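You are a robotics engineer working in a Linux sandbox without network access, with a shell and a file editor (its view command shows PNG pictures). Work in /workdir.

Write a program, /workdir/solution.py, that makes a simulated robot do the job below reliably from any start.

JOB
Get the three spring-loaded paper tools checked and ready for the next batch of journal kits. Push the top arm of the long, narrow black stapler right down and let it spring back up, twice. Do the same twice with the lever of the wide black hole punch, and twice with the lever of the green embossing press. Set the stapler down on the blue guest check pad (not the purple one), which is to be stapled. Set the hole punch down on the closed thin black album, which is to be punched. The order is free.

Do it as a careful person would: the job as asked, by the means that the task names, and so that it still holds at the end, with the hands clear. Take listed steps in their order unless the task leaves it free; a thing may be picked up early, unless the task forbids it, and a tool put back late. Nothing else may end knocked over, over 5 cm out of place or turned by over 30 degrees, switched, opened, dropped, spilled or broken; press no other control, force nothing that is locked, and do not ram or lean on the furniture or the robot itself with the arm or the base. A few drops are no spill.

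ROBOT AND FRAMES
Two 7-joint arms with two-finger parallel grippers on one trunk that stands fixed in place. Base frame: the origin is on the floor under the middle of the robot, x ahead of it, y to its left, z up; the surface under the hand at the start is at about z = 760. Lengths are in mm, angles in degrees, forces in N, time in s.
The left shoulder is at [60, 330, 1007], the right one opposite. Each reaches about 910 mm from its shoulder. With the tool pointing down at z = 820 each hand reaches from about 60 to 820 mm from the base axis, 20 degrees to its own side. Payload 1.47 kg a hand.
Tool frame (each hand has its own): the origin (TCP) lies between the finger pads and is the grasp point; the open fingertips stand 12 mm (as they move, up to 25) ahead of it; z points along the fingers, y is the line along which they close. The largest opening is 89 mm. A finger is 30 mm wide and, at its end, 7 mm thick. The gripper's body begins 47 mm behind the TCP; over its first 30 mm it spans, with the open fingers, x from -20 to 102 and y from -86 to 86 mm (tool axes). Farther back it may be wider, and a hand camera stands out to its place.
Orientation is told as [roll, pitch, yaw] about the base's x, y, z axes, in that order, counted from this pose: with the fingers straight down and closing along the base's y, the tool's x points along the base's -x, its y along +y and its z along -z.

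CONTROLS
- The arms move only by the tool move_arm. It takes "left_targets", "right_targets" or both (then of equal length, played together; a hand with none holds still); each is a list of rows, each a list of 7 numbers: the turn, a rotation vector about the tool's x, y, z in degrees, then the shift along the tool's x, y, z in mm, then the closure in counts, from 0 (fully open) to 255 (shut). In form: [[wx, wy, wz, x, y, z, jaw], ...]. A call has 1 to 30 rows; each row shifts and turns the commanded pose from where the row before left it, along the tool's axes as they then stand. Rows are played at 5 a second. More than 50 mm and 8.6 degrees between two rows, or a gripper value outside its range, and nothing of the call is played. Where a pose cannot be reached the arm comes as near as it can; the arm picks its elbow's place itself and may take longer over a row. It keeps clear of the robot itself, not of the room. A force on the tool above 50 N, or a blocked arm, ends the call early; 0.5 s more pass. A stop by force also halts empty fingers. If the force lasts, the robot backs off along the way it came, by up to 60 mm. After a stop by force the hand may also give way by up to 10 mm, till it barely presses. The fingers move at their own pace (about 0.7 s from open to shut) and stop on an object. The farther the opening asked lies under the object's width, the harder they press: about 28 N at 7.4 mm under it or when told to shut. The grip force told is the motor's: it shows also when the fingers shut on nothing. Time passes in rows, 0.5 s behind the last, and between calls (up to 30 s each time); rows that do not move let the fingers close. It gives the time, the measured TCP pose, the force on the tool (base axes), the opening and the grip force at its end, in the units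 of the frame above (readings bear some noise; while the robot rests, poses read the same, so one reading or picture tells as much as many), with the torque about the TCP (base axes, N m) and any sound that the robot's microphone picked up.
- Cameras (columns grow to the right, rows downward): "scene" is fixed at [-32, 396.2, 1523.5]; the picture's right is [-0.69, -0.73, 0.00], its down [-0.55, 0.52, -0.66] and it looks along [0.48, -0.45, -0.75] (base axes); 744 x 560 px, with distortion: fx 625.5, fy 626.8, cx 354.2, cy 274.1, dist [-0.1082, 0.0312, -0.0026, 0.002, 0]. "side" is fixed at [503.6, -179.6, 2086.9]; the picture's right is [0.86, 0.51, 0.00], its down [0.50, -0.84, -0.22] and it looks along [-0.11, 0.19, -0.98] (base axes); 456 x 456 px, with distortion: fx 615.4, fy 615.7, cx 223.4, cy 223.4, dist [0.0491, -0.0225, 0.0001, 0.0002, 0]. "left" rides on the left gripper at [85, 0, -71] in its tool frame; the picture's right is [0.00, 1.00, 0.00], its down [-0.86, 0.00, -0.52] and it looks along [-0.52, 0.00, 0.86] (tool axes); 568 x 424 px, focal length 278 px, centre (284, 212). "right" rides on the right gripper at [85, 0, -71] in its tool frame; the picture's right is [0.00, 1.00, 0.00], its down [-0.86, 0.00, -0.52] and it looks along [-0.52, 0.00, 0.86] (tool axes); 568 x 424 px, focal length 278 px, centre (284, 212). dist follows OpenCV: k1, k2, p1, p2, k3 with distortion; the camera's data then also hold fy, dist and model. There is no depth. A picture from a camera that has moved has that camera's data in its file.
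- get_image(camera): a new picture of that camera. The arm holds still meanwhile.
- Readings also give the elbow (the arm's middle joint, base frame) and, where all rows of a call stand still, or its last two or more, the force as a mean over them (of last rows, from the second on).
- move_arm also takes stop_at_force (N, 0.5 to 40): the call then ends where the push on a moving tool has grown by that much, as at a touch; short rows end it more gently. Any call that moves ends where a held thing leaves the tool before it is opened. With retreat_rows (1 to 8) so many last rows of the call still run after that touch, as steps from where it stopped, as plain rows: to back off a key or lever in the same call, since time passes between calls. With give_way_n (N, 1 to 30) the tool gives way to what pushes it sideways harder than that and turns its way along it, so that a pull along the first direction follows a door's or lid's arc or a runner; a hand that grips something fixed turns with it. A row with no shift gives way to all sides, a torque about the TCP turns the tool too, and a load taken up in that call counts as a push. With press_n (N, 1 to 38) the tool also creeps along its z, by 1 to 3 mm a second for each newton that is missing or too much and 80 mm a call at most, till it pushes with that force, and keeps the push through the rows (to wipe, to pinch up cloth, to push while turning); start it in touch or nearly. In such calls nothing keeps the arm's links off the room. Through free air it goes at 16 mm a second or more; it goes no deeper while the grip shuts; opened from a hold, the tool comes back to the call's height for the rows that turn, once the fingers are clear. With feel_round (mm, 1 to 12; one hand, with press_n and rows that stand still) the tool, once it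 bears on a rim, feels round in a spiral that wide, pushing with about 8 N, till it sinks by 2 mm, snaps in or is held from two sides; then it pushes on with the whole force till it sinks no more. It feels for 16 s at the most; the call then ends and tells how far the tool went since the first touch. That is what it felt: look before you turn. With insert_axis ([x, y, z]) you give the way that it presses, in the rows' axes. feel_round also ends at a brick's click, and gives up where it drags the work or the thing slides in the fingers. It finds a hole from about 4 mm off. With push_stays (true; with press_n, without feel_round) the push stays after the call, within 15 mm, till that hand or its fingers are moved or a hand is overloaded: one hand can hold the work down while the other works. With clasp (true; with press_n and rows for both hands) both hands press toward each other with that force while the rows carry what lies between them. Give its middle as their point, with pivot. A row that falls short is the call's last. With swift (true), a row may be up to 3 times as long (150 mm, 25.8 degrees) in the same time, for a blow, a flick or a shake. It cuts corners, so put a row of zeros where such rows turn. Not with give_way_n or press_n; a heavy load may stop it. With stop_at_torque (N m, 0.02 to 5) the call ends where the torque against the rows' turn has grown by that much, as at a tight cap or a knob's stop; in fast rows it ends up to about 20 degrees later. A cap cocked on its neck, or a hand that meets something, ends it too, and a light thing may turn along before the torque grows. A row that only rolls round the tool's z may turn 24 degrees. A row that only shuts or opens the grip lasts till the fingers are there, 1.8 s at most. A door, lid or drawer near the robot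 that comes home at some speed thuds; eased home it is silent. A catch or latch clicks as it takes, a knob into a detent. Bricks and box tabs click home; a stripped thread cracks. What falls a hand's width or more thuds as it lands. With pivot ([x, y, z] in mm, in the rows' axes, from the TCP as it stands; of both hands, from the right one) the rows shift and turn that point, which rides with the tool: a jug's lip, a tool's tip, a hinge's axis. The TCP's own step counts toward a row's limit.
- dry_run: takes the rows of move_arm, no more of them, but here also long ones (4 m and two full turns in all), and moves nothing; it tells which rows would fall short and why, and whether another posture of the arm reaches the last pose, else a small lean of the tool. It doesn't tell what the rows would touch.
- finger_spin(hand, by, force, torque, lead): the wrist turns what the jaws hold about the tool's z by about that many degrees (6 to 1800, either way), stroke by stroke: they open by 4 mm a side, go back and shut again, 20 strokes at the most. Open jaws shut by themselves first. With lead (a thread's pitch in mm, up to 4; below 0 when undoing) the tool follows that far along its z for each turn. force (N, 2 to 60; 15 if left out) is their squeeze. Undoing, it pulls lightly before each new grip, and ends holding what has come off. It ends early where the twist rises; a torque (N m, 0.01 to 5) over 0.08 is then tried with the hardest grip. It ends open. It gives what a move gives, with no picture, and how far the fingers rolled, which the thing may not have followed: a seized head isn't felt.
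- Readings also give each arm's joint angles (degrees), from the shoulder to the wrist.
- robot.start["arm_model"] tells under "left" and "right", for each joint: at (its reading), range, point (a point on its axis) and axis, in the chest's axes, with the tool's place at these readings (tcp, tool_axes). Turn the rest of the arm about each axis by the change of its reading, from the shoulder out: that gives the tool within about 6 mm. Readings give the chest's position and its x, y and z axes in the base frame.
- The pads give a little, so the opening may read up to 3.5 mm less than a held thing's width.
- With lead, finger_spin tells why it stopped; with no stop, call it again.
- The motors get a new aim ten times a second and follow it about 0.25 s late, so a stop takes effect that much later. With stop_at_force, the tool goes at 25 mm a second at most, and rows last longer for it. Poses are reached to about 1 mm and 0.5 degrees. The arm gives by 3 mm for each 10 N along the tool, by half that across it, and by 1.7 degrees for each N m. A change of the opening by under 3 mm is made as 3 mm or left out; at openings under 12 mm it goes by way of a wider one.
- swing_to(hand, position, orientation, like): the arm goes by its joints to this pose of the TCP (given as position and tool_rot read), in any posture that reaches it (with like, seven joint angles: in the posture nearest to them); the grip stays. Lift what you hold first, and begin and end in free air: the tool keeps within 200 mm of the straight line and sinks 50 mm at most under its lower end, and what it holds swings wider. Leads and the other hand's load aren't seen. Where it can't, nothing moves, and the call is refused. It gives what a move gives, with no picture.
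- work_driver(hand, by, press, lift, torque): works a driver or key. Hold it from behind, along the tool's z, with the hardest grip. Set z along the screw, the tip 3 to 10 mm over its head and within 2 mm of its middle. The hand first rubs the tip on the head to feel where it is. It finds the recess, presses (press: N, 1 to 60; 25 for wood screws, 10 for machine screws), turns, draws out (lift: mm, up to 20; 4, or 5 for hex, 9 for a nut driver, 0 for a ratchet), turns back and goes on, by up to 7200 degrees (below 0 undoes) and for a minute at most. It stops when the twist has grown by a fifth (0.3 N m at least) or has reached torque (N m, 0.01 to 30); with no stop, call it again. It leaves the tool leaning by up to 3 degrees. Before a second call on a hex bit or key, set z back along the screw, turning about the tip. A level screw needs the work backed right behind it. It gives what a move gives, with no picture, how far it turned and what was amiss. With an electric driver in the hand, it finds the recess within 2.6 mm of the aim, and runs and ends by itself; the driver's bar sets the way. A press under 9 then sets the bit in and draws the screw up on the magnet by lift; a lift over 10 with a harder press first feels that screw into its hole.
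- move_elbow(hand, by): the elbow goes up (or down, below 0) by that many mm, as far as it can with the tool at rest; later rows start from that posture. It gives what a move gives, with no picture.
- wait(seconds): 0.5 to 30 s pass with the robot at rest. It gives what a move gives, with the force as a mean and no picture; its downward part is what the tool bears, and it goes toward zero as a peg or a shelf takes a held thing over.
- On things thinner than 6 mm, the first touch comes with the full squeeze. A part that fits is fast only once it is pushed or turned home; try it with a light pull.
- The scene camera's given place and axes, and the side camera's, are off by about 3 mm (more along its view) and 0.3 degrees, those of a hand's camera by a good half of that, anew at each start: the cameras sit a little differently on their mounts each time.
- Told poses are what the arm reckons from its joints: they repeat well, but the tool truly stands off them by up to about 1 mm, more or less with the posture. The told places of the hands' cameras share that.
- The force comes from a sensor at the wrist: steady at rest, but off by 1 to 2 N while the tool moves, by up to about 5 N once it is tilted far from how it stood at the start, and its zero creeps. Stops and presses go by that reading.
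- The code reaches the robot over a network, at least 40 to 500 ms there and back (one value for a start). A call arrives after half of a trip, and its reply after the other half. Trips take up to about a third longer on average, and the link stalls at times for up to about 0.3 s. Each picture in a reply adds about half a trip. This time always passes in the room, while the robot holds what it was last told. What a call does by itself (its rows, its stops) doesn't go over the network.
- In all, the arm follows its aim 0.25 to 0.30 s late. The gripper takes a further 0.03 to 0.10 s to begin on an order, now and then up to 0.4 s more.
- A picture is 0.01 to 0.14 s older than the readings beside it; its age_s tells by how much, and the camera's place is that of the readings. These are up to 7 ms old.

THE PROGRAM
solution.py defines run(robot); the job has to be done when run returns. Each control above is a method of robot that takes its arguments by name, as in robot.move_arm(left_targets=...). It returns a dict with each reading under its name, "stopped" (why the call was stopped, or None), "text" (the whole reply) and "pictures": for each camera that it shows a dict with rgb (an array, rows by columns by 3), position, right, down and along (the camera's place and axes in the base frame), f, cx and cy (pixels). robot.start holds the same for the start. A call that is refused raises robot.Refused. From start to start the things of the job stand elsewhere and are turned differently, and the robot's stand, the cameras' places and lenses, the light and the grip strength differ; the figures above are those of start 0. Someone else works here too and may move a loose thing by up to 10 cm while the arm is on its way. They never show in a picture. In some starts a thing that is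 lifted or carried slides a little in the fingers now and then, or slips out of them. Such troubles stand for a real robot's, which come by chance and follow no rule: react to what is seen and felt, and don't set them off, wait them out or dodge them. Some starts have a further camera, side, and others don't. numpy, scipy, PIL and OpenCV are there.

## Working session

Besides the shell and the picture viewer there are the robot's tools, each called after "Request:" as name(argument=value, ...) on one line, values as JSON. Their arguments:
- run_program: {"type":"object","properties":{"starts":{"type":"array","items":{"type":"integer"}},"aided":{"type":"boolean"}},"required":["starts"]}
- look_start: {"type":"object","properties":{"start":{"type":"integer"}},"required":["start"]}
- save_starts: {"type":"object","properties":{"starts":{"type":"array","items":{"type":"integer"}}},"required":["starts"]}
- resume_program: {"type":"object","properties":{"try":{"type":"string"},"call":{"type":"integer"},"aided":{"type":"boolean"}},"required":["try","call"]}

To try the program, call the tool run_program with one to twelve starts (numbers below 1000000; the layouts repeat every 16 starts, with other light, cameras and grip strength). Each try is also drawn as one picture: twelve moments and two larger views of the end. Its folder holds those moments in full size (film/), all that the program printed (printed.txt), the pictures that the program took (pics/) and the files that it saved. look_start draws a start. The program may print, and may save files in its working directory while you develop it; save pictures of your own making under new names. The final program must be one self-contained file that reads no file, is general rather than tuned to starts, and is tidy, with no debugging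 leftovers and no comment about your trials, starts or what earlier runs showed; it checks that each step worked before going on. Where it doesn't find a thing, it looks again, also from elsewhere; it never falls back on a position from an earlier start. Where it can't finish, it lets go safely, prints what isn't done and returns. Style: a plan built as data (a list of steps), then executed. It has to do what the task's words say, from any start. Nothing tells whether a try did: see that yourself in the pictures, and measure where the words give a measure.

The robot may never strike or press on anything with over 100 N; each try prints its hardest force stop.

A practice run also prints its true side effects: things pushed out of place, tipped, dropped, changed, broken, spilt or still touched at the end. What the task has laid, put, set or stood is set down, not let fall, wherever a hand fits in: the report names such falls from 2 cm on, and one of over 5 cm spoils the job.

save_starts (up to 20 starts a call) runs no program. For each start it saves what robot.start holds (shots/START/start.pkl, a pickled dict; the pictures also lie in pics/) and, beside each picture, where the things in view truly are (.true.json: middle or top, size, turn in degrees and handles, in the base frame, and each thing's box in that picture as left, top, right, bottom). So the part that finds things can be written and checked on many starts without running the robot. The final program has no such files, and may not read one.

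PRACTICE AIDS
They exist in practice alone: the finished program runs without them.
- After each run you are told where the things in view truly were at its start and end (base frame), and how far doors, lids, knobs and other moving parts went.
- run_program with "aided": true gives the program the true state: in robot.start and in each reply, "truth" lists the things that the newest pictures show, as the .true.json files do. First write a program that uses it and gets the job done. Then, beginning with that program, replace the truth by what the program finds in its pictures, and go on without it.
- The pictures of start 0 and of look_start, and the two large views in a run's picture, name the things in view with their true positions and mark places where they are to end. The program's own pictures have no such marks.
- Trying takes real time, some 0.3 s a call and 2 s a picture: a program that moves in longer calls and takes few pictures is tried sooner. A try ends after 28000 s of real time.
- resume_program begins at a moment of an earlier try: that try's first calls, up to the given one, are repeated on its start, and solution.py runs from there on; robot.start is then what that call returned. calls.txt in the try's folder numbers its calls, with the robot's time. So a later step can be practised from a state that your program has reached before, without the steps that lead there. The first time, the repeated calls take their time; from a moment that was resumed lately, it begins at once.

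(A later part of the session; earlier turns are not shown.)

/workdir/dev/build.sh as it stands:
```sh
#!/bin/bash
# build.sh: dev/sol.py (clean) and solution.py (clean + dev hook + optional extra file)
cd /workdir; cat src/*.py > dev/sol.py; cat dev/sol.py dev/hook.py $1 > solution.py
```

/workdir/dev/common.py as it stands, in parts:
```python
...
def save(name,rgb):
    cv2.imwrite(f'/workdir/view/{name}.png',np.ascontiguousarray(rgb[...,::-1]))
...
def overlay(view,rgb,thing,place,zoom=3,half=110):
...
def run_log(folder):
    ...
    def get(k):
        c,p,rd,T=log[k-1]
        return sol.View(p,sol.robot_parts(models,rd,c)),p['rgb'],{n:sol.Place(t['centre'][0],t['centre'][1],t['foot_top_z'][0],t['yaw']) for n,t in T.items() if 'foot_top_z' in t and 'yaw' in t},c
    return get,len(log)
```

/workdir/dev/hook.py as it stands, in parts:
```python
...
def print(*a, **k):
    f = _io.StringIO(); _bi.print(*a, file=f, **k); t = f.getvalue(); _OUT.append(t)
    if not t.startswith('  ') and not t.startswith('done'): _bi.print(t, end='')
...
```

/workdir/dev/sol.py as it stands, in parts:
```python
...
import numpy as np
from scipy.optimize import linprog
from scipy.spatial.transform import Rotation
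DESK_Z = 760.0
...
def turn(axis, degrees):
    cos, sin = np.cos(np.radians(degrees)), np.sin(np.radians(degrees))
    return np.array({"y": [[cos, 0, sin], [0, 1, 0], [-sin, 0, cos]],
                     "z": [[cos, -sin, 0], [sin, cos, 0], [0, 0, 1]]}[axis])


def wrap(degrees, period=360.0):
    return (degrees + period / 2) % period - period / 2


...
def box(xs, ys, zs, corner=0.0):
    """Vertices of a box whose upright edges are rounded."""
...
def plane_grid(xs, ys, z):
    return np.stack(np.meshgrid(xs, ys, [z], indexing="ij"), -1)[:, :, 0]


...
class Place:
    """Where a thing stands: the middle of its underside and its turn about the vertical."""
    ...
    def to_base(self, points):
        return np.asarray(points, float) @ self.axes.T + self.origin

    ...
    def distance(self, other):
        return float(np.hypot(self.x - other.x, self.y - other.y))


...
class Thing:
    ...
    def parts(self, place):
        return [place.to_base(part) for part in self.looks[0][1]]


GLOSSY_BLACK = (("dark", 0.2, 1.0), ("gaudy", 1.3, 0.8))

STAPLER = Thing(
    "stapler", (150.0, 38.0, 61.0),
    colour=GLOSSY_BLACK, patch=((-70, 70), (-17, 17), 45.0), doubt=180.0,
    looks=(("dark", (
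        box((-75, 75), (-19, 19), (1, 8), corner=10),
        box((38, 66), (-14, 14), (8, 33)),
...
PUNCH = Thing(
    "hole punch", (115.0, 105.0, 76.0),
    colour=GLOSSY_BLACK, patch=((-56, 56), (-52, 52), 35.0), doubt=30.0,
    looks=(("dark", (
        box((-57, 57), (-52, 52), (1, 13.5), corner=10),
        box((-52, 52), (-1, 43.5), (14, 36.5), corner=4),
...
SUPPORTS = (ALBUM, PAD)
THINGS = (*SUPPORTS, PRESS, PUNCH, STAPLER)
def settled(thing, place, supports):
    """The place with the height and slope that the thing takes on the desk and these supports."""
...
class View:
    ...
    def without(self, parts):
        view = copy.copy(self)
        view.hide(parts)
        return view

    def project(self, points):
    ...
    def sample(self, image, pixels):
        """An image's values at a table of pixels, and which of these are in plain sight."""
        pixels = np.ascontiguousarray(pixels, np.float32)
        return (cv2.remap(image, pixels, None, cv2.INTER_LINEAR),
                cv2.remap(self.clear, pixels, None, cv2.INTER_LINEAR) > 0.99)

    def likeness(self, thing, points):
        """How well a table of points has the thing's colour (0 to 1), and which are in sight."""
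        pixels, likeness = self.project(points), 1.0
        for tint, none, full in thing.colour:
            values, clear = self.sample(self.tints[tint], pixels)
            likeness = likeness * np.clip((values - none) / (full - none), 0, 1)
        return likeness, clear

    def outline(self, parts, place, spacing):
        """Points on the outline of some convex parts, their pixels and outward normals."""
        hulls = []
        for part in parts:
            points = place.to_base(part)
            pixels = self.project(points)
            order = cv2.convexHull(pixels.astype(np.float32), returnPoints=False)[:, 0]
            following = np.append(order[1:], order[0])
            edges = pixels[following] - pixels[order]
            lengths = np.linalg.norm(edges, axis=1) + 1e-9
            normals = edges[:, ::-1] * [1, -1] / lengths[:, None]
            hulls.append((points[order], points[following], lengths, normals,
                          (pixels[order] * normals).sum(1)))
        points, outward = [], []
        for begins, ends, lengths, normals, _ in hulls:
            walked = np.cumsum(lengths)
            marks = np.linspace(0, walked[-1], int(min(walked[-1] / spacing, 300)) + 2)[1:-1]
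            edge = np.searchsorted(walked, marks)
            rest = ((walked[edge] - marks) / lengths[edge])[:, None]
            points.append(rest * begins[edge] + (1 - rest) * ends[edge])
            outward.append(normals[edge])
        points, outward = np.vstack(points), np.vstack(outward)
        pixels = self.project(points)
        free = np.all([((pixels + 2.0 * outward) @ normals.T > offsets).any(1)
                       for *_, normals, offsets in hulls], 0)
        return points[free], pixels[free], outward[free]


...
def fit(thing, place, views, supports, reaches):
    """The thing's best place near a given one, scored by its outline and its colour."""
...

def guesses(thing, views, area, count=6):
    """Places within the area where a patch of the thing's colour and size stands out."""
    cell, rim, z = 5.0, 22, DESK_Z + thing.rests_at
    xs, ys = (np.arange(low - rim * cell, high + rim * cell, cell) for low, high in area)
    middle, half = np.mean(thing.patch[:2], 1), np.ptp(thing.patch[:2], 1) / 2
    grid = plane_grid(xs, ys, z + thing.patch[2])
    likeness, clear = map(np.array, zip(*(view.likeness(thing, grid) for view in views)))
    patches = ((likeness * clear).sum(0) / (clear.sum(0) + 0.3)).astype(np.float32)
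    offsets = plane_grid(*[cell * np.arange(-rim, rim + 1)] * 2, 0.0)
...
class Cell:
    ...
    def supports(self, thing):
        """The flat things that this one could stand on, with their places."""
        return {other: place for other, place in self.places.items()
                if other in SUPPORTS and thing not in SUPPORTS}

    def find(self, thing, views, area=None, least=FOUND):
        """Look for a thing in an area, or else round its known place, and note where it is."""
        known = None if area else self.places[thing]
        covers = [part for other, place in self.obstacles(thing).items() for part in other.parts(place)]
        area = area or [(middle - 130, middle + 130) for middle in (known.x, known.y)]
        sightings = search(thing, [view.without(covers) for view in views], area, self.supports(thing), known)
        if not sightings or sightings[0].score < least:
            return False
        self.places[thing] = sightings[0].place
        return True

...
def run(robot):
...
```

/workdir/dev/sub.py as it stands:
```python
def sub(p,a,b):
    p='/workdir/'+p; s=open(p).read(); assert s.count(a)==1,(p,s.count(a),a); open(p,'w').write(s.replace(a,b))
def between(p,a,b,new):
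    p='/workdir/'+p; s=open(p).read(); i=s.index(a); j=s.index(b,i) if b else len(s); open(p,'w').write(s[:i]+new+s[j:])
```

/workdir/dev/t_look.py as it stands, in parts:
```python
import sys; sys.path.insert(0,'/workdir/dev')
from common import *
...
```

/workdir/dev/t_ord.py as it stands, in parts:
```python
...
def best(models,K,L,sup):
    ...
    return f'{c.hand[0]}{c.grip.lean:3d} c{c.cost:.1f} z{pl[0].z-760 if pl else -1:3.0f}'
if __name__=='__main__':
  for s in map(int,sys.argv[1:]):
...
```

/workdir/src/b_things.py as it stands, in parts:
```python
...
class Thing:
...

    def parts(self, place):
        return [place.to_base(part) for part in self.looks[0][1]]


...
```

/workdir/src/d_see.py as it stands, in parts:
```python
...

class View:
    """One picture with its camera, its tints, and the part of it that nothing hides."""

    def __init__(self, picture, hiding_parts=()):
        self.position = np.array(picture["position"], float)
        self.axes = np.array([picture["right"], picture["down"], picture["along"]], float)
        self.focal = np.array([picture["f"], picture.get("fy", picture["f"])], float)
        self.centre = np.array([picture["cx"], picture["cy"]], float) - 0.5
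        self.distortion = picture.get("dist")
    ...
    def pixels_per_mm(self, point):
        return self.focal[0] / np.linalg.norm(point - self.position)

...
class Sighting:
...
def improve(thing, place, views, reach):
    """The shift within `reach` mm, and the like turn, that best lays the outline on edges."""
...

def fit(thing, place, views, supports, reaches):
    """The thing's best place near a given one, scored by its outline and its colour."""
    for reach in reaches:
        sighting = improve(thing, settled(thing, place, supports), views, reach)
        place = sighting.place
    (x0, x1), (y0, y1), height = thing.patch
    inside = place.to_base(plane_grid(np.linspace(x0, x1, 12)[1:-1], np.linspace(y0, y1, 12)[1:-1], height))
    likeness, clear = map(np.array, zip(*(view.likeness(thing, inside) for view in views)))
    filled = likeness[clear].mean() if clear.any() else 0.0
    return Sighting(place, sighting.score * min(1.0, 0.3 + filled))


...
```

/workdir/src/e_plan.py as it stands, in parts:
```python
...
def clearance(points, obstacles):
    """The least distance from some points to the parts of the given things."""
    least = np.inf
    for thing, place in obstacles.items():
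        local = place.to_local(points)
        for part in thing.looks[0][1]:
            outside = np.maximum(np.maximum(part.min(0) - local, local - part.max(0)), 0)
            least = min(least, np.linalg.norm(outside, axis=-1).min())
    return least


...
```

```bash
cd /workdir/dev && cp -r ../src ../src_bak1 && python - <<'E'
from sub import *
between('src/d_see.py','def guesses(','',r'''def guesses(thing, views, area, count=14):
    """The places of a coarse grid over the area where the thing's outline and colour show best."""
    pitch, rim, z = 4.0, 24, DESK_Z + thing.rests_at
    xs, ys = (np.arange(low - rim * pitch, high + rim * pitch, pitch) for low, high in area)
    tint, parts = thing.looks[0]

    def agreed(measure, height):
        values, clear = map(np.array, zip(*(measure(view, plane_grid(xs, ys, z + height)) for view in views)))
        return ((values * clear).sum(0) / (clear.sum(0) + 0.5)).astype(np.float32)

    def summed(image, points, yaw):
        corners = cv2.convexHull(np.float32((points @ turn("z", yaw).T)[:, 1::-1] / pitch + rim))
        footprint = cv2.fillConvexPoly(np.zeros((2 * rim + 1,) * 2, np.uint8), np.int32(corners.round()), 1)
        return cv2.filter2D(image, -1, np.float32(footprint))[rim:-rim, rim:-rim], footprint.sum()

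    sinks = [agreed(lambda view, grid: view.edge_sinks(tint, grid), part[:, 2].mean()) for part in parts]
    colour = agreed(lambda view, grid: view.likeness(thing, grid), thing.patch[2])
    yaws, scores = np.arange(0.0, thing.period, 10.0), []
    for yaw in yaws:
        filled, size = summed(colour, box(*thing.patch[:2], (0,)), yaw)
        outline = sum(summed(sink, part, yaw)[0] for sink, part in zip(sinks, parts))
        scores.append(outline * np.minimum(1.0, 0.3 + filled / size))
    scores = np.array(scores)
    peaks = np.argwhere(scores == maximum_filter(scores, (5, 11, 11), mode=("wrap", "nearest", "nearest")))
    peaks = peaks[np.argsort(-scores[tuple(peaks.T)])[:count]]
    return [Place(xs[rim + i], ys[rim + j], z, yaws[k]) for k, i, j in peaks]


def search(thing, views, area, supports, expected=None):
    """Fits of the thing within the area, the best first; the one at the expected place counts for more."""
    rough = sorted((fit(thing, place, views, supports, (12.0, 6.0)) for place in guesses(thing, views, area)),
                   key=lambda sighting: -sighting.score)
    sightings = [fit(thing, sighting.place, views, supports, (6.0, 2.5, 1.2)) for sighting in rough[:6]]
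    if expected:
        sighting = fit(thing, expected, views, supports, (8.0, 3.0, 1.2))
        sightings.append(replace(sighting, score=1.15 * sighting.score))
    return sorted(sightings, key=lambda sighting: -sighting.score)


''')
sub('src/d_see.py','''    def outline(self, parts, place, spacing):''','''    def edge_sinks(self, tint, grid):
        """A map over a level grid whose sum over any shape tells how well its outline lies on edges."""
        values, clear = self.sample(cv2.GaussianBlur(self.tints[tint], (0, 0), 1.0), self.project(grid))
        clear = cv2.erode(np.uint8(clear), np.ones((3, 3), np.uint8))
        slopes = np.array(np.gradient(values))
        slopes *= clear / np.sqrt((slopes ** 2).sum(0) + 0.25 ** 2)
        sinks = -np.gradient(slopes[0], axis=0) - np.gradient(slopes[1], axis=1)
        return cv2.GaussianBlur(sinks, (0, 0), 1.0), cv2.blur(np.float32(clear), (25, 25))

    def outline(self, parts, place, spacing):''')
sub('src/a_head.py','from scipy.optimize','from scipy.ndimage import maximum_filter\nfrom scipy.optimize')
sub('src/b_things.py','''        return [place.to_base(part) for part in self.looks[0][1]]
''','''        return [place.to_base(part) for part in self.looks[0][1]]

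    def rims(self, place):
        """The four narrow sides of a flat thing."""
        corners = place.to_base(box(*((-size / 2, size / 2) for size in self.size[:2]), (0, self.size[2])))
        return [np.roll(corners, -2 * side, 0)[:4] for side in range(4)]
''')
sub('src/f_cell.py','''        area = area or [''','''        covers += [rim for other, place in self.supports(thing).items() for rim in other.rims(place)]
        area = area or [''')
E
./build.sh
cat > bench.py <<'E'
"""bench.py KIND THING... : replays logged searches against the truth. KIND: survey|again|close ; env G=1 -> guesses only; R=regex of runs"""
import sys,time,re; sys.path.insert(0,'/workdir/dev')
from common import *
import sol
from sol import *
RUNS=sorted(os.path.basename(os.path.dirname(f)) for f in glob.glob('/workdir/runs/*/log.pkl'))
RUNS=[r for r in RUNS if not r.startswith('007') and re.search(os.environ.get('R',''),r)]
def text(r):
    f=f'/workdir/runs/{r}/dev.txt'
    return open(f if os.path.exists(f) else f'/workdir/runs/{r}/printed.txt').read()
def judge(th,res,t):
    good=lambda q:q.place.distance(t)<10 and abs(wrap(q.place.yaw-t.yaw,th.period))<8
    g=max([q for q in res if good(q)],key=lambda q:q.score,default=None)
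    near=max([q.score for q in res if not good(q) and q.place.distance(t)<50]+[0]); far=max([q.score for q in res if q.place.distance(t)>=50]+[0])
    return (g.score if g else 0,near,far,g.place.distance(t) if g else 0,abs(wrap(g.place.yaw-t.yaw,th.period)) if g else 0)
def sup(th,T): return {} if th in SUPPORTS else {o:replace(T[o.name],z=760+o.rests_at) for o in SUPPORTS if o.name in T}
def cases(kind,th):
    for i,r in enumerate(RUNS):
        get,n=run_log(r); seen=set()
        for k,v in re.findall(r'see#(\d+) '+th.name[:9]+r' v(\d+) ',text(r)):
            k,v=int(k),int(v)
            what='close' if v==1 else 'survey' if k<=6 else 'again' if v<=4 else None
            if what!=kind or k in seen: continue
            G=[get(j) for j in range(k-v+1,k+1)]; T=G[-1][2]
            if th.name not in T: continue
            key=tuple(round(T[o.name].x/20) for o in (PUNCH,STAPLER,th) if o.name in T)
            if kind=='again' and key in seen: continue
            seen|={k,key}
            views=[g[0] for g in G if i%2 or g[3]!='side']
            others=THINGS[:THINGS.index(th)] if kind=='survey' else THINGS
            cov=[p for o in others if o not in (th,*SUPPORTS) and o.name in T for p in o.parts(T[o.name])]
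            cov+=[q for o,p in sup(th,T).items() for q in o.rims(p)]
            t=T[th.name]
            yield f"{r.replace('_start','s')}#{k}",[v.without(cov) for v in views],th.area if kind=='survey' else [(m-130+o,m+130+o) for m,o in ((t.x,37),(t.y,-21))],sup(th,T),t
if __name__=='__main__':
    for name in sys.argv[2:]:
        th=getattr(sol,name); R=[]; spent=0
        for tag,views,area,s,t in cases(sys.argv[1],th):
            t0=time.time()
            if os.environ.get('G'):
                gs=guesses(th,views,area,40); ok=[i for i,g in enumerate(gs) if g.distance(t)<18 and abs(wrap(g.yaw-t.yaw,th.period))<16]
                R.append((tag,ok[0] if ok else 99,gs[ok[0]].distance(t) if ok else 0))
            else: R.append((tag,)+judge(th,search(th,views,area,s),t))
            spent+=time.time()-t0
        A=np.array([x[1:] for x in R])
        if os.environ.get('G'):
            print(name,len(R),'ranks',np.bincount(A[:,0].astype(int).clip(0,10)),'err %.1f'%A[:,1].mean(),'%.2fs'%(spent/len(R)),[(R[i][0],R[i][1]) for i in np.argsort(-A[:,0])[:4]],flush=True); continue
        ratio=A[:,0]/np.maximum(np.maximum(A[:,1],A[:,2]),.05)
        print(name,len(R),'true min/mean %.2f %.2f | near max %.2f far max %.2f | ratio min/10%%/med %.2f %.2f %.2f | err mean/max %.1f %.1f ang %.1f %.1f'%(A[:,0].min(),A[:,0].mean(),A[:,1].max(),A[:,2].max(),ratio.min(),np.percentile(ratio,10),np.median(ratio),A[:,3].mean(),A[:,3].max(),A[:,4].mean(),A[:,4].max()),'%.1fs'%(spent/len(R)))
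        print('   worst:',' '.join('%s %.2f/%.2f/%.2f'%(R[i][0],*A[i,:3]) for i in np.argsort(ratio)[:4]),flush=True)
E
cd ..; export OMP_NUM_THREADS=1; G=1 python dev/bench.py survey PUNCH STAPLER PRESS ALBUM PAD
```

```text
PUNCH 16 ranks [9 2 0 0 0 2 0 0 0 0 3] err 3.8 0.70s [('008s2#6', 99), ('010s42#6', 99), ('010s44#6', 99), ('009s25#6', 5)]
STAPLER 16 ranks [12  1  0  0  0  0  0  0  0  0  3] err 5.6 0.56s [('008s7#6', 99), ('010s42#6', 99), ('010s44#6', 99), ('010s41#6', 1)]
PRESS 16 ranks [16] err 2.0 0.84s [('008s1#6', 0), ('008s15#6', 0), ('008s2#6', 0), ('008s7#6', 0)]
ALBUM 16 ranks [16] err 2.5 0.29s [('008s1#6', 0), ('008s15#6', 0), ('008s2#6', 0), ('008s7#6', 0)]
PAD 16 ranks [ 6 10] err 3.4 0.51s [('008s1#6', 1), ('008s7#6', 1), ('009s20#6', 1), ('010s42#6', 1)]
```

```bash
cd /workdir && export OMP_NUM_THREADS=1 && cat > dev/t_g.py <<'E'
import sys; sys.path.insert(0,'/workdir/dev')
from bench import *
th=getattr(sol,sys.argv[2])
for tag,views,area,s,t in cases(sys.argv[1],th):
    gs=guesses(th,views,area,8)
    print(tag,'true',round(t.x),round(t.y),round(t.yaw),[(round(g.x),round(g.y),round(g.yaw)) for g in gs])
E
R='t2$|42|44|25' python dev/t_g.py survey PUNCH; R='t7$|42|44' python dev/t_g.py survey STAPLER
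```

```text
008s2#6 true 352 73 10 [(344, 128, 80), (352, 84, 190), (364, 120, 350), (336, 84, 80), (372, 156, 170), (340, 124, 310), (232, 472, 100), (360, 76, 280)]
009s25#6 true 446 125 28 [(436, 120, 120), (456, 132, 300), (456, 108, 210), (576, 408, 70), (228, 60, 90), (448, 124, 30), (428, 120, 60), (564, 416, 240)]
010s42#6 true 487 134 -13 [(476, 88, 350), (476, 84, 170), (472, 36, 260), (504, 124, 270), (476, 72, 270), (476, 80, 80), (476, 128, 80), (468, 36, 80)]
010s44#6 true 483 -117 20 [(472, -124, 110), (476, -96, 20), (476, -120, 290), (348, 140, 250), (396, 160, 70), (472, -120, 190), (336, 140, 150), (376, 164, 30)]
008s7#6 true 559 130 -95 [(560, 112, 260), (560, 132, 80), (556, 92, 80), (200, 0, 90), (200, 4, 270), (304, 372, 270), (304, 336, 90), (308, 616, 90)]
010s42#6 true 437 421 95 [(436, 416, 270), (436, 416, 90), (200, 124, 270), (200, 64, 90), (200, 68, 270), (200, 128, 90), (308, 280, 90), (308, 332, 270)]
010s44#6 true 373 153 -114 [(372, 152, 250), (376, 156, 70), (340, 104, 30), (304, 608, 270), (304, 600, 90), (200, 440, 180), (200, 440, 0), (328, 140, 340)]
```

```bash
cd /workdir/dev && python - <<'E'
from sub import *
between('src/d_see.py','def guesses(','def search(',r'''def guesses(thing, views, area, count=14):
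    """The places of a coarse grid over the area where the thing's outline and colour show best."""
    pitch, tile, z = 8.0, 18, DESK_Z + thing.rests_at
    tint, parts = thing.looks[0]
    xs, ys = (np.arange(low, high, pitch) for low, high in area)
    yaws = np.arange(0.0, thing.period, 12.0)
    grid = plane_grid(xs, ys, z)
    scores = np.zeros((len(yaws), len(xs), len(ys)))
    edge_maps = [view.edge_maps(tint) for view in views]
    for i, j in itertools.product(range(0, len(xs), tile), range(0, len(ys), tile)):
        spots = grid[i:i + tile, j:j + tile]
        middle = spots.mean((0, 1))
        shifts = (spots - middle).reshape(-1, 1, 3)
        for k, yaw in enumerate(yaws):
            place = Place(*middle, yaw)
            total, share = 0.0, np.zeros(len(shifts))
            for view, maps in zip(views, edge_maps):
                points, _, normals = view.outline(parts, place, 12 * view.pixels_per_mm(middle))
                if len(points):
                    edges, clear = view.edges_at(maps, points + shifts, normals)
                    total, share = total + (edges * clear).mean(1), share + clear.mean(1)
            score = total / np.maximum(share, 0.7 * np.sqrt(len(views)))
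            score *= colour_factor(thing, views, place.to_base(patch_dots(thing, 4)) + shifts)
            scores[k, i:i + tile, j:j + tile] = score.reshape(spots.shape[:2])
    peaks = np.argwhere(scores == maximum_filter(scores, 5, mode=("wrap", "nearest", "nearest")))
    peaks = peaks[np.argsort(-scores[tuple(peaks.T)])[:count]]
    return [Place(xs[i], ys[j], z, yaws[k]) for k, i, j in peaks]


''')
between('src/d_see.py','def fit(','def guesses(',r'''def patch_dots(thing, count):
    (x0, x1), (y0, y1), height = thing.patch
    return plane_grid(*(np.linspace(*ends, count + 2)[1:-1] for ends in ((x0, x1), (y0, y1))), height).reshape(-1, 3)


def colour_factor(thing, views, dots):
    """For each row of dots: 1 where they have the thing's colour, down to 0.3 where they do not."""
    likeness, clear = map(np.array, zip(*(view.likeness(thing, dots) for view in views)))
    return np.minimum(1.0, 0.3 + (likeness * clear).sum((0, 2)) / np.maximum(clear.sum((0, 2)), 1))


def fit(thing, place, views, supports, reaches):
    """The thing's best place near a given one, scored by its outline and its colour."""
    for reach in reaches:
        sighting = improve(thing, settled(thing, place, supports), views, reach)
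        place = sighting.place
    return Sighting(place, sighting.score * colour_factor(thing, views, place.to_base([patch_dots(thing, 10)]))[0])


''')
between('src/d_see.py','    def edge_sinks(','    def outline(',r'''    def edge_maps(self, tint):
        """For each of 16 outward directions: how clear an edge of the tint lies near each pixel."""
        down, right = np.gradient(self.tints[tint])
        maps = []
        for angle in np.radians(np.arange(16) * 22.5):
            cos, sin = float(np.cos(angle)), float(np.sin(angle))
            fall, along = -cos * right - sin * down, np.abs(cos * down - sin * right)
            maps.append(cv2.dilate(np.tanh(GAIN * (np.maximum(fall, -REV * fall) - ALONG * along)), np.ones((DIL, DIL), np.uint8)))
        return np.array(maps)

    def edges_at(self, maps, points, normals):
        """The edge maps' values for a table of points with a normal for each column, and which are in sight."""
        pixels = self.project(points)
        direction = np.round(np.arctan2(normals[:, 1], normals[:, 0]) / np.radians(22.5)).astype(int) % 16
        columns, rows = np.moveaxis(np.clip(pixels + 0.5, 0, np.array(maps.shape[:0:-1]) - 1).astype(int), -1, 0)
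        return maps[direction, rows, columns] - OFF, self.sample(self.clear, pixels)[1]

''')
sub('src/d_see.py','class View:','import os\nGAIN,REV,ALONG,DIL,OFF=eval(os.environ.get("P","5,.5,1,7,.2"))\nclass View:')
E
./build.sh; cd ..; export OMP_NUM_THREADS=1; G=1 python dev/bench.py survey PUNCH STAPLER
```

```text
PUNCH 16 ranks [16] err 3.4 10.79s [('008s1#6', 0), ('008s15#6', 0), ('008s2#6', 0), ('008s7#6', 0)]
STAPLER 16 ranks [16] err 4.1 11.11s [('008s1#6', 0), ('008s15#6', 0), ('008s2#6', 0), ('008s7#6', 0)]
```

```bash
cd /workdir && export OMP_NUM_THREADS=1 && R='42' python - <<'E'
import sys; sys.path.insert(0,'/workdir/dev')
from bench import *
import cProfile,pstats
c=list(cases('survey',PUNCH))[0]
cProfile.run('guesses(PUNCH,c[1],c[2])','/tmp/p'); pstats.Stats('/tmp/p').sort_stats('tottime').print_stats(10)
E
```

```text
Sat Dec 26 07:24:16 2026    /tmp/p

         2087181 function calls in 12.615 seconds

   Ordered by: internal time
   List reduced from 151 to 10 due to restriction <10>

   ncalls  tottime  percall  cumtime  percall filename:lineno(function)
    33600    4.187    0.000    4.404    0.000 /workdir/dev/sol.py:388(project)
    28800    1.648    0.000    1.648    0.000 {remap}
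     4800    1.335    0.000    5.936    0.001 /workdir/dev/sol.py:426(edges_at)
     4800    1.035    0.000    2.894    0.001 /workdir/dev/sol.py:433(outline)
        1    1.006    1.006   12.614   12.614 /workdir/dev/sol.py:527(guesses)
    73952    0.386    0.000    0.386    0.000 {method 'reduce' of 'numpy.ufunc' objects}
    19200    0.125    0.000    0.125    0.000 {convexHull}
```

```bash
cd /workdir/dev && python - <<'E'
from sub import *
between('src/d_see.py','def patch_dots(','def search(',r'''def colour_factor(thing, views, dots):
    """For each row of dots: 1 where they have the thing's colour, down to 0.3 where they do not."""
    likeness, clear = map(np.array, zip(*(view.likeness(thing, dots) for view in views)))
    return np.minimum(1.0, 0.3 + (likeness * clear).sum((0, 2)) / np.maximum(clear.sum((0, 2)), 1))


def fit(thing, place, views, supports, reaches):
    """The thing's best place near a given one, scored by its outline and its colour."""
    for reach in reaches:
        sighting = improve(thing, settled(thing, place, supports), views, reach)
        place = sighting.place
    xs, ys = (np.linspace(*ends, 12)[1:-1] for ends in thing.patch[:2])
    dots = place.to_base(plane_grid(xs, ys, thing.patch[2]).reshape(1, -1, 3))
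    return Sighting(place, sighting.score * colour_factor(thing, views, dots)[0])


def scan(thing, views, edge_maps, spots, yaws):
    """Rough scores for the thing at each of these yaws and these spots, which lie close together."""
    middle, scores = spots.mean(0), np.zeros((len(yaws), len(spots)))
    core = np.linspace(-0.4, 0.4, 5) * min(thing.size[:2])
    colour = colour_factor(thing, views, spots[:, None] + plane_grid(core, core, thing.patch[2]).reshape(-1, 3))
    likely = colour > 0.45
    shifts = spots[likely, None] - middle
    for row, yaw in zip(scores, yaws if likely.any() else ()):
        total, share = 0.0, 0.0
        for view, maps in zip(views, edge_maps):
            points, _, normals = view.outline(thing.shape, Place(*middle, yaw), 14 * view.pixels_per_mm(middle))
            if len(points):
                edges, clear = view.edges_at(maps, points + shifts, normals)
                total, share = total + (edges * clear).mean(1), share + clear.mean(1)
        row[likely] = total / np.maximum(share, 0.7 * np.sqrt(len(views)))
    return scores * colour


def guesses(thing, views, area, count=10):
    """The places of a coarse grid over the area where the thing's outline and colour show best."""
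    grid = plane_grid(*(np.arange(low, high, 9.0) for low, high in area), DESK_Z + thing.rests_at)
    yaws, tile = np.arange(0.0, thing.period, 12.0), 16
    edge_maps = [view.edge_maps(thing.looks[0][0]) for view in views]
    scores = np.zeros((len(yaws), *grid.shape[:2]))
    for i, j in itertools.product(*(range(0, size, tile) for size in grid.shape[:2])):
        part = scores[:, i:i + tile, j:j + tile]
        part[:] = scan(thing, views, edge_maps, grid[i:i + tile, j:j + tile].reshape(-1, 3), yaws).reshape(part.shape)
    nearby = maximum_filter(scores, 5, mode=("wrap", "nearest", "nearest"))
    peaks = sorted(map(tuple, np.argwhere((scores == nearby) & (scores > 0.05))), key=lambda peak: -scores[peak])
    return [Place(*grid[i, j], yaws[k]) for k, i, j in peaks[:count]]


''')
sub('src/b_things.py','''    def parts(self, place):
        return [place.to_base(part) for part in self.looks[0][1]]
''','''    @property
    def shape(self):
        return self.looks[0][1]

    def parts(self, place):
        return [place.to_base(part) for part in self.shape]
''')
sub('src/e_plan.py','thing.looks[0][1]','thing.shape')
E
./build.sh; cd ..; export OMP_NUM_THREADS=1; G=1 python dev/bench.py survey PUNCH STAPLER PRESS ALBUM PAD
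```

```text
PUNCH 16 ranks [16] err 4.3 4.27s [('008s1#6', 0), ('008s15#6', 0), ('008s2#6', 0), ('008s7#6', 0)]
STAPLER 16 ranks [16] err 3.3 3.25s [('008s1#6', 0), ('008s15#6', 0), ('008s2#6', 0), ('008s7#6', 0)]
PRESS 16 ranks [16] err 3.8 0.86s [('008s1#6', 0), ('008s15#6', 0), ('008s2#6', 0), ('008s7#6', 0)]
ALBUM 16 ranks [16] err 4.5 1.76s [('008s1#6', 0), ('008s15#6', 0), ('008s2#6', 0), ('008s7#6', 0)]
PAD 16 ranks [10  6] err 3.5 1.75s [('008s1#6', 1), ('008s2#6', 1), ('008s7#6', 1), ('009s22#6', 1)]
```

```bash
cd /workdir; export OMP_NUM_THREADS=1; G=1 python dev/bench.py close PUNCH STAPLER PRESS;  G=1 python dev/bench.py again PUNCH STAPLER PRESS ALBUM PAD
```

```text
PUNCH 83 ranks [82  1] err 5.3 0.12s [('009s30#22', 1), ('008s1#10', 0), ('008s1#12', 0), ('008s1#11', 0)]
STAPLER 105 ranks [62 39  0  1  0  0  0  0  0  0  3] err 5.4 0.08s [('008s7#27', 99), ('009s24#13', 99), ('009s27#29', 99), ('008s7#28', 3)]
PRESS 48 ranks [44  4] err 4.0 0.12s [('008s1#13', 1), ('008s15#13', 1), ('008s7#19', 1), ('009s30#13', 1)]
PUNCH 30 ranks [30] err 5.9 0.37s [('008s1#19', 0), ('008s1#26', 0), ('008s15#19', 0), ('008s15#26', 0)]
STAPLER 36 ranks [35  1] err 5.7 0.26s [('010s44#55', 1), ('008s1#19', 0), ('008s15#19', 0), ('008s1#26', 0)]
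PRESS 36 ranks [36] err 4.9 0.33s [('008s1#19', 0), ('008s1#26', 0), ('008s15#19', 0), ('008s15#26', 0)]
ALBUM 30 ranks [29  1] err 6.2 0.14s [('010s38#41', 1), ('008s1#19', 0), ('008s15#19', 0), ('008s1#26', 0)]
PAD 36 ranks [22 10  0  0  0  0  0  0  0  0  4] err 6.5 0.18s [('010s42#27', 99), ('010s38#37', 99), ('010s41#37', 99), ('010s44#51', 99)]
```

```bash
cd /workdir/dev && python - <<'E'
from sub import *
between('src/d_see.py','    def edge_maps(','    def outline(',r'''    def edge_maps(self, tint, slack):
        """For each of 16 outward directions: how clear an edge of the tint lies within `slack` pixels."""
        down, right = np.gradient(self.tints[tint])
        window, maps = np.ones((2 * int(np.clip(round(slack), 3, 10)) + 1,) * 2, np.uint8), []
        for angle in np.radians(np.arange(16) * 22.5):
            cos, sin = float(np.cos(angle)), float(np.sin(angle))
            fall, askew = -cos * right - sin * down, np.abs(cos * down - sin * right)
            maps.append(cv2.dilate(np.tanh(5 * (np.maximum(fall, -0.5 * fall) - askew)), window) - 0.2)
        return np.array(maps)

    def edges_at(self, maps, points, normals):
        """The edge maps' values for a table of points with a normal for each column, and which are in sight."""
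        pixels = self.project(points)
        direction = np.round(np.arctan2(normals[:, 1], normals[:, 0]) / np.radians(22.5)).astype(int) % 16
        columns, rows = np.moveaxis(np.clip(pixels + 0.5, 0, np.array(maps.shape[:0:-1]) - 1).astype(int), -1, 0)
        return maps[direction, rows, columns], self.sample(self.clear, pixels)[1]

''')
sub('src/d_see.py','import os\nGAIN,REV,ALONG,DIL,OFF=eval(os.environ.get("P","5,.5,1,7,.2"))\n','')
sub('src/d_see.py','view.edge_maps(thing.looks[0][0])','view.edge_maps(thing.looks[0][0], 4.5 * view.pixels_per_mm(grid.mean((0, 1))))')
sub('src/d_see.py','(12.0, 6.0)','(12.0, 6.0)')
E
./build.sh; cd ..; export OMP_NUM_THREADS=1; G=1 python dev/bench.py close STAPLER;  python dev/bench.py survey PUNCH STAPLER PRESS ALBUM PAD; python dev/bench.py again PUNCH STAPLER PRESS ALBUM PAD; python dev/bench.py close PUNCH STAPLER PRESS
```

```text
STAPLER 105 ranks [70 33  0  0  0  0  0  0  0  0  2] err 4.8 0.07s [('008s2#10', 99), ('008s2#11', 99), ('008s15#7', 1), ('008s15#20', 1)]
PUNCH 16 true min/mean 0.62 0.73 | near max 0.53 far max 0.35 | ratio min/10%/med 1.38 1.42 1.56 | err mean/max 1.6 2.8 ang 0.4 1.0 3.6s
   worst: 008s15#6 0.74/0.53/0.17 009s27#6 0.73/0.52/0.31 008s7#6 0.75/0.52/0.32 008s2#6 0.75/0.52/0.27
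STAPLER 16 true min/mean 0.62 0.74 | near max 0.72 far max 0.53 | ratio min/10%/med 1.03 1.11 1.19 | err mean/max 1.8 3.8 ang 0.3 1.0 3.1s
   worst: 009s24#6 0.74/0.72/0.53 009s27#6 0.62/0.56/0.33 009s21#6 0.71/0.64/0.27 009s22#6 0.74/0.65/0.37
PRESS 16 true min/mean 0.53 0.66 | near max 0.48 far max 0.00 | ratio min/10%/med 1.41 1.42 1.54 | err mean/max 1.4 2.7 ang 0.2 0.6 1.4s
   worst: 009s21#6 0.53/0.38/0.00 010s44#6 0.68/0.48/0.00 008s15#6 0.59/0.41/0.00 009s22#6 0.62/0.44/0.00
ALBUM 16 true min/mean 0.84 0.91 | near max 0.53 far max 0.61 | ratio min/10%/med 1.61 1.69 1.91 | err mean/max 1.9 4.5 ang 0.5 1.1 1.9s
   worst: 010s42#6 0.98/0.47/0.61 010s41#6 0.89/0.42/0.53 009s21#6 0.84/0.44/0.49 009s24#6 0.88/0.42/0.52
PAD 16 true min/mean 0.62 0.74 | near max 0.61 far max 0.36 | ratio min/10%/med 1.26 1.28 1.33 | err mean/max 2.0 5.0 ang 0.3 0.6 2.0s
   worst: 008s1#6 0.66/0.53/0.00 010s41#6 0.70/0.55/0.17 009s25#6 0.77/0.59/0.20 009s24#6 0.75/0.58/0.00
PUNCH 30 true min/mean 0.47 0.71 | near max 0.60 far max 0.36 | ratio min/10%/med 1.24 1.36 1.54 | err mean/max 2.2 5.2 ang 0.9 4.5 0.6s
   worst: 009s20#19 0.73/0.59/0.00 009s27#19 0.65/0.50/0.36 010s42#13 0.68/0.50/0.24 008s15#19 0.81/0.60/0.13
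STAPLER 36 true min/mean 0.00 0.75 | near max 0.81 far max 0.38 | ratio min/10%/med 0.00 1.08 1.23 | err mean/max 2.9 9.3 ang 0.5 1.6 0.5s
   worst: 009s27#19 0.00/0.60/0.03 009s24#11 0.73/0.72/0.14 009s24#31 0.73/0.73/0.15 009s30#26 0.76/0.71/0.26
PRESS 36 true min/mean 0.44 0.69 | near max 0.49 far max 0.24 | ratio min/10%/med 1.45 1.56 1.66 | err mean/max 2.4 8.2 ang 0.5 4.2 0.8s
   worst: 009s20#26 0.61/0.42/0.00 009s20#19 0.62/0.43/0.15 008s15#19 0.60/0.39/0.23 008s15#26 0.60/0.38/0.24
ALBUM 30 true min/mean 0.79 0.92 | near max 0.59 far max 0.56 | ratio min/10%/med 1.40 1.69 2.07 | err mean/max 2.7 5.2 ang 0.5 1.6 0.3s
   worst: 009s27#19 0.79/0.43/0.56 008s1#26 0.89/0.59/0.17 010s44#19 0.97/0.58/0.38 008s7#32 0.88/0.52/0.38
PAD 36 true min/mean 0.00 0.61 | near max 0.65 far max 0.36 | ratio min/10%/med 0.00 0.00 1.31 | err mean/max 2.7 6.3 ang 0.3 2.7 0.5s
   worst: 008s1#26 0.00/0.42/0.31 008s15#26 0.00/0.49/0.16 008s2#38 0.00/0.42/0.30 010s41#37 0.00/0.26/0.00
PUNCH 83 true min/mean 0.52 0.79 | near max 0.63 far max 0.46 | ratio min/10%/med 1.23 1.46 1.82 | err mean/max 2.1 5.5 ang 0.5 1.9 0.2s
   worst: 009s27#12 0.66/0.54/0.20 009s27#11 0.70/0.56/0.22 010s38#20 0.79/0.62/0.22 009s27#10 0.73/0.57/0.46
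STAPLER 105 true min/mean 0.00 0.80 | near max 0.89 far max 0.53 | ratio min/10%/med 0.00 1.03 1.23 | err mean/max 2.0 5.5 ang 0.4 1.9 0.1s
   worst: 008s2#10 0.00/0.55/0.39 008s2#11 0.00/0.52/0.39 010s42#23 0.65/0.67/0.08 010s42#22 0.59/0.61/0.25
PRESS 48 true min/mean 0.48 0.68 | near max 0.53 far max 0.22 | ratio min/10%/med 1.37 1.42 1.66 | err mean/max 1.9 3.5 ang 0.2 1.2 0.3s
   worst: 010s42#14 0.72/0.53/0.00 009s30#13 0.72/0.52/0.00 009s20#13 0.63/0.45/0.00 009s22#18 0.63/0.45/0.00
```

```bash
cd /workdir && export OMP_NUM_THREADS=1 && cat > dev/t_f.py <<'E'
"""t_f.py KIND THING [regex on tag]: true fit against best other; overlays of the first few"""
import sys; sys.path.insert(0,'/workdir/dev')
from bench import *
th=getattr(sol,sys.argv[2]); ims=[]
for tag,views,area,s,t in cases(sys.argv[1],th):
    if len(sys.argv)>3 and not re.search(sys.argv[3],tag): continue
    f=fit(th,t,views,s,(8,3,1.2)); res=search(th,views,area,s); o=[q for q in res if q.place.distance(t)>10 or abs(wrap(q.place.yaw-t.yaw,th.period))>8]
    print(tag,'true %.2f d%.0f'%(f.score,f.place.distance(t)),'cf %.2f'%(f.score/max(improve(th,f.place,views,1.2).score,.01)),'other',['%.2f d%.0f a%.0f'%(q.score,q.place.distance(t),wrap(q.place.yaw-t.yaw)) for q in o[:2]])
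    if len(ims)<15:
        for v in views:
            ims.append(overlay(v,v.rgb,th,f.place,zoom=3,half=120)); cv2.putText(ims[-1],f'{tag} {improve(th,f.place,[v],1.2).score:.2f}',(5,20),0,.55,(255,255,0),2)
save('a',tile(ims[:16],4))
E
sed -i "s/        return sol.View(p,sol.robot_parts(models,rd,c)),p/        v=sol.View(p,sol.robot_parts(models,rd,c)); v.rgb=p['rgb']\n        return v,p/" dev/common.py
python dev/t_f.py again PAD '#(2[6-9]|[3-5].)'
```

```text
008s1#26 true 0.36 d4 cf 1.00 other ['0.42 d16 a-170', '0.35 d14 a-171']
008s15#26 true 0.56 d2 cf 1.00 other ['0.49 d11 a10', '0.48 d11 a-167']
008s2#38 true 0.44 d3 cf 1.00 other ['0.42 d16 a11', '0.37 d2 a-178']
008s7#32 true 0.52 d3 cf 1.00 other ['0.40 d41 a-87', '0.38 d6 a-168']
009s19#26 true 0.85 d5 cf 1.00 other ['0.65 d26 a-180', '0.35 d43 a-86']
009s20#26 true 0.73 d5 cf 1.00 other ['0.53 d16 a-179', '0.29 d48 a-89']
009s21#26 true 0.75 d6 cf 1.00 other ['0.52 d24 a-180', '0.26 d47 a90']
009s24#31 true 0.80 d4 cf 1.00 other ['0.58 d25 a-179', '0.31 d39 a-87']
009s27#26 true 0.55 d7 cf 1.00 other ['0.45 d18 a-180', '0.30 d56 a89']
009s30#26 true 0.81 d2 cf 1.00 other ['0.60 d24 a-179', '0.35 d45 a-86']
009s30#33 true 0.80 d2 cf 1.00 other ['0.60 d23 a-179', '0.32 d44 a-87']
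010s38#30 true 0.81 d2 cf 1.00 other ['0.61 d24 a-180', '0.36 d41 a-84']
010s38#37 true 0.40 d2 cf 0.66 other ['0.42 d2 a179', '0.34 d48 a-80']
010s41#30 true 0.73 d3 cf 1.00 other ['0.57 d25 a-179', '0.32 d39 a-88']
010s41#37 true 0.23 d10 cf 0.69 other ['0.26 d40 a-88', '0.24 d28 a-168']
010s42#27 true 0.30 d2 cf 0.51 other ['0.42 d25 a-169', '0.27 d31 a11']
010s44#30 true 0.82 d3 cf 1.00 other ['0.62 d23 a-179', '0.29 d49 a-78']
010s44#37 true 0.82 d3 cf 1.00 other ['0.62 d22 a-179', '0.29 d62 a91']
010s44#44 true 0.82 d3 cf 1.00 other ['0.62 d23 a-179', '0.28 d48 a91']
010s44#51 true 0.30 d1 cf 0.42 other ['0.23 d22 a-2', '0.18 d28 a-170']
```

View /workdir/view/a.png

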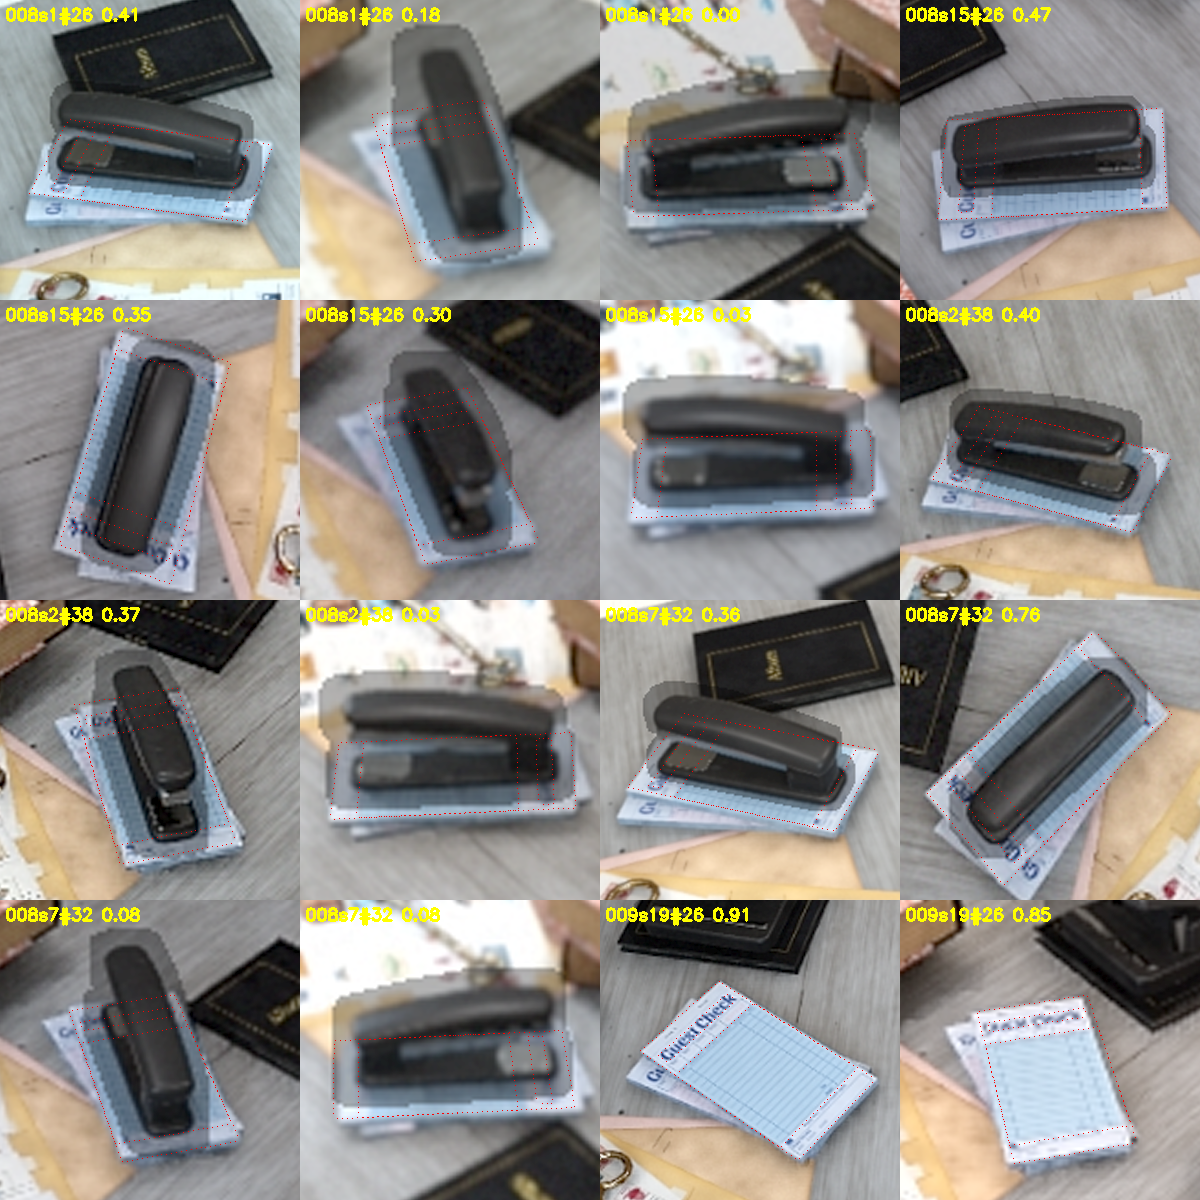

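```bash
cd /workdir && export OMP_NUM_THREADS=1 && python dev/t_f.py close STAPLER '008s2#1[01]|s42#2[23]' && cp view/a.png view/b.png && python dev/t_f.py again STAPLER '27#19|24#11' && python - <<'E'
import cv2,numpy as np
a=cv2.imread('view/a.png'); b=cv2.imread('view/b.png'); cv2.imwrite('view/a.png',np.vstack([b,a]))
E
```

```text
008s2#10 true 0.90 d2 cf 0.99 other ['0.55 d1 a180', '0.51 d27 a23']
008s2#11 true 0.90 d3 cf 1.00 other ['0.52 d27 a26', '0.44 d1 a-168']
010s42#22 true 0.58 d1 cf 1.00 other ['0.61 d3 a-179', '0.42 d19 a-1']
010s42#23 true 0.65 d1 cf 1.00 other ['0.67 d4 a-179', '0.30 d44 a-2']
009s24#11 true 0.73 d4 cf 1.00 other ['0.72 d4 a179', '0.14 d52 a109']
009s27#19 true 0.60 d11 cf 0.97 other ['0.60 d10 a-1', '0.57 d12 a-179']
```

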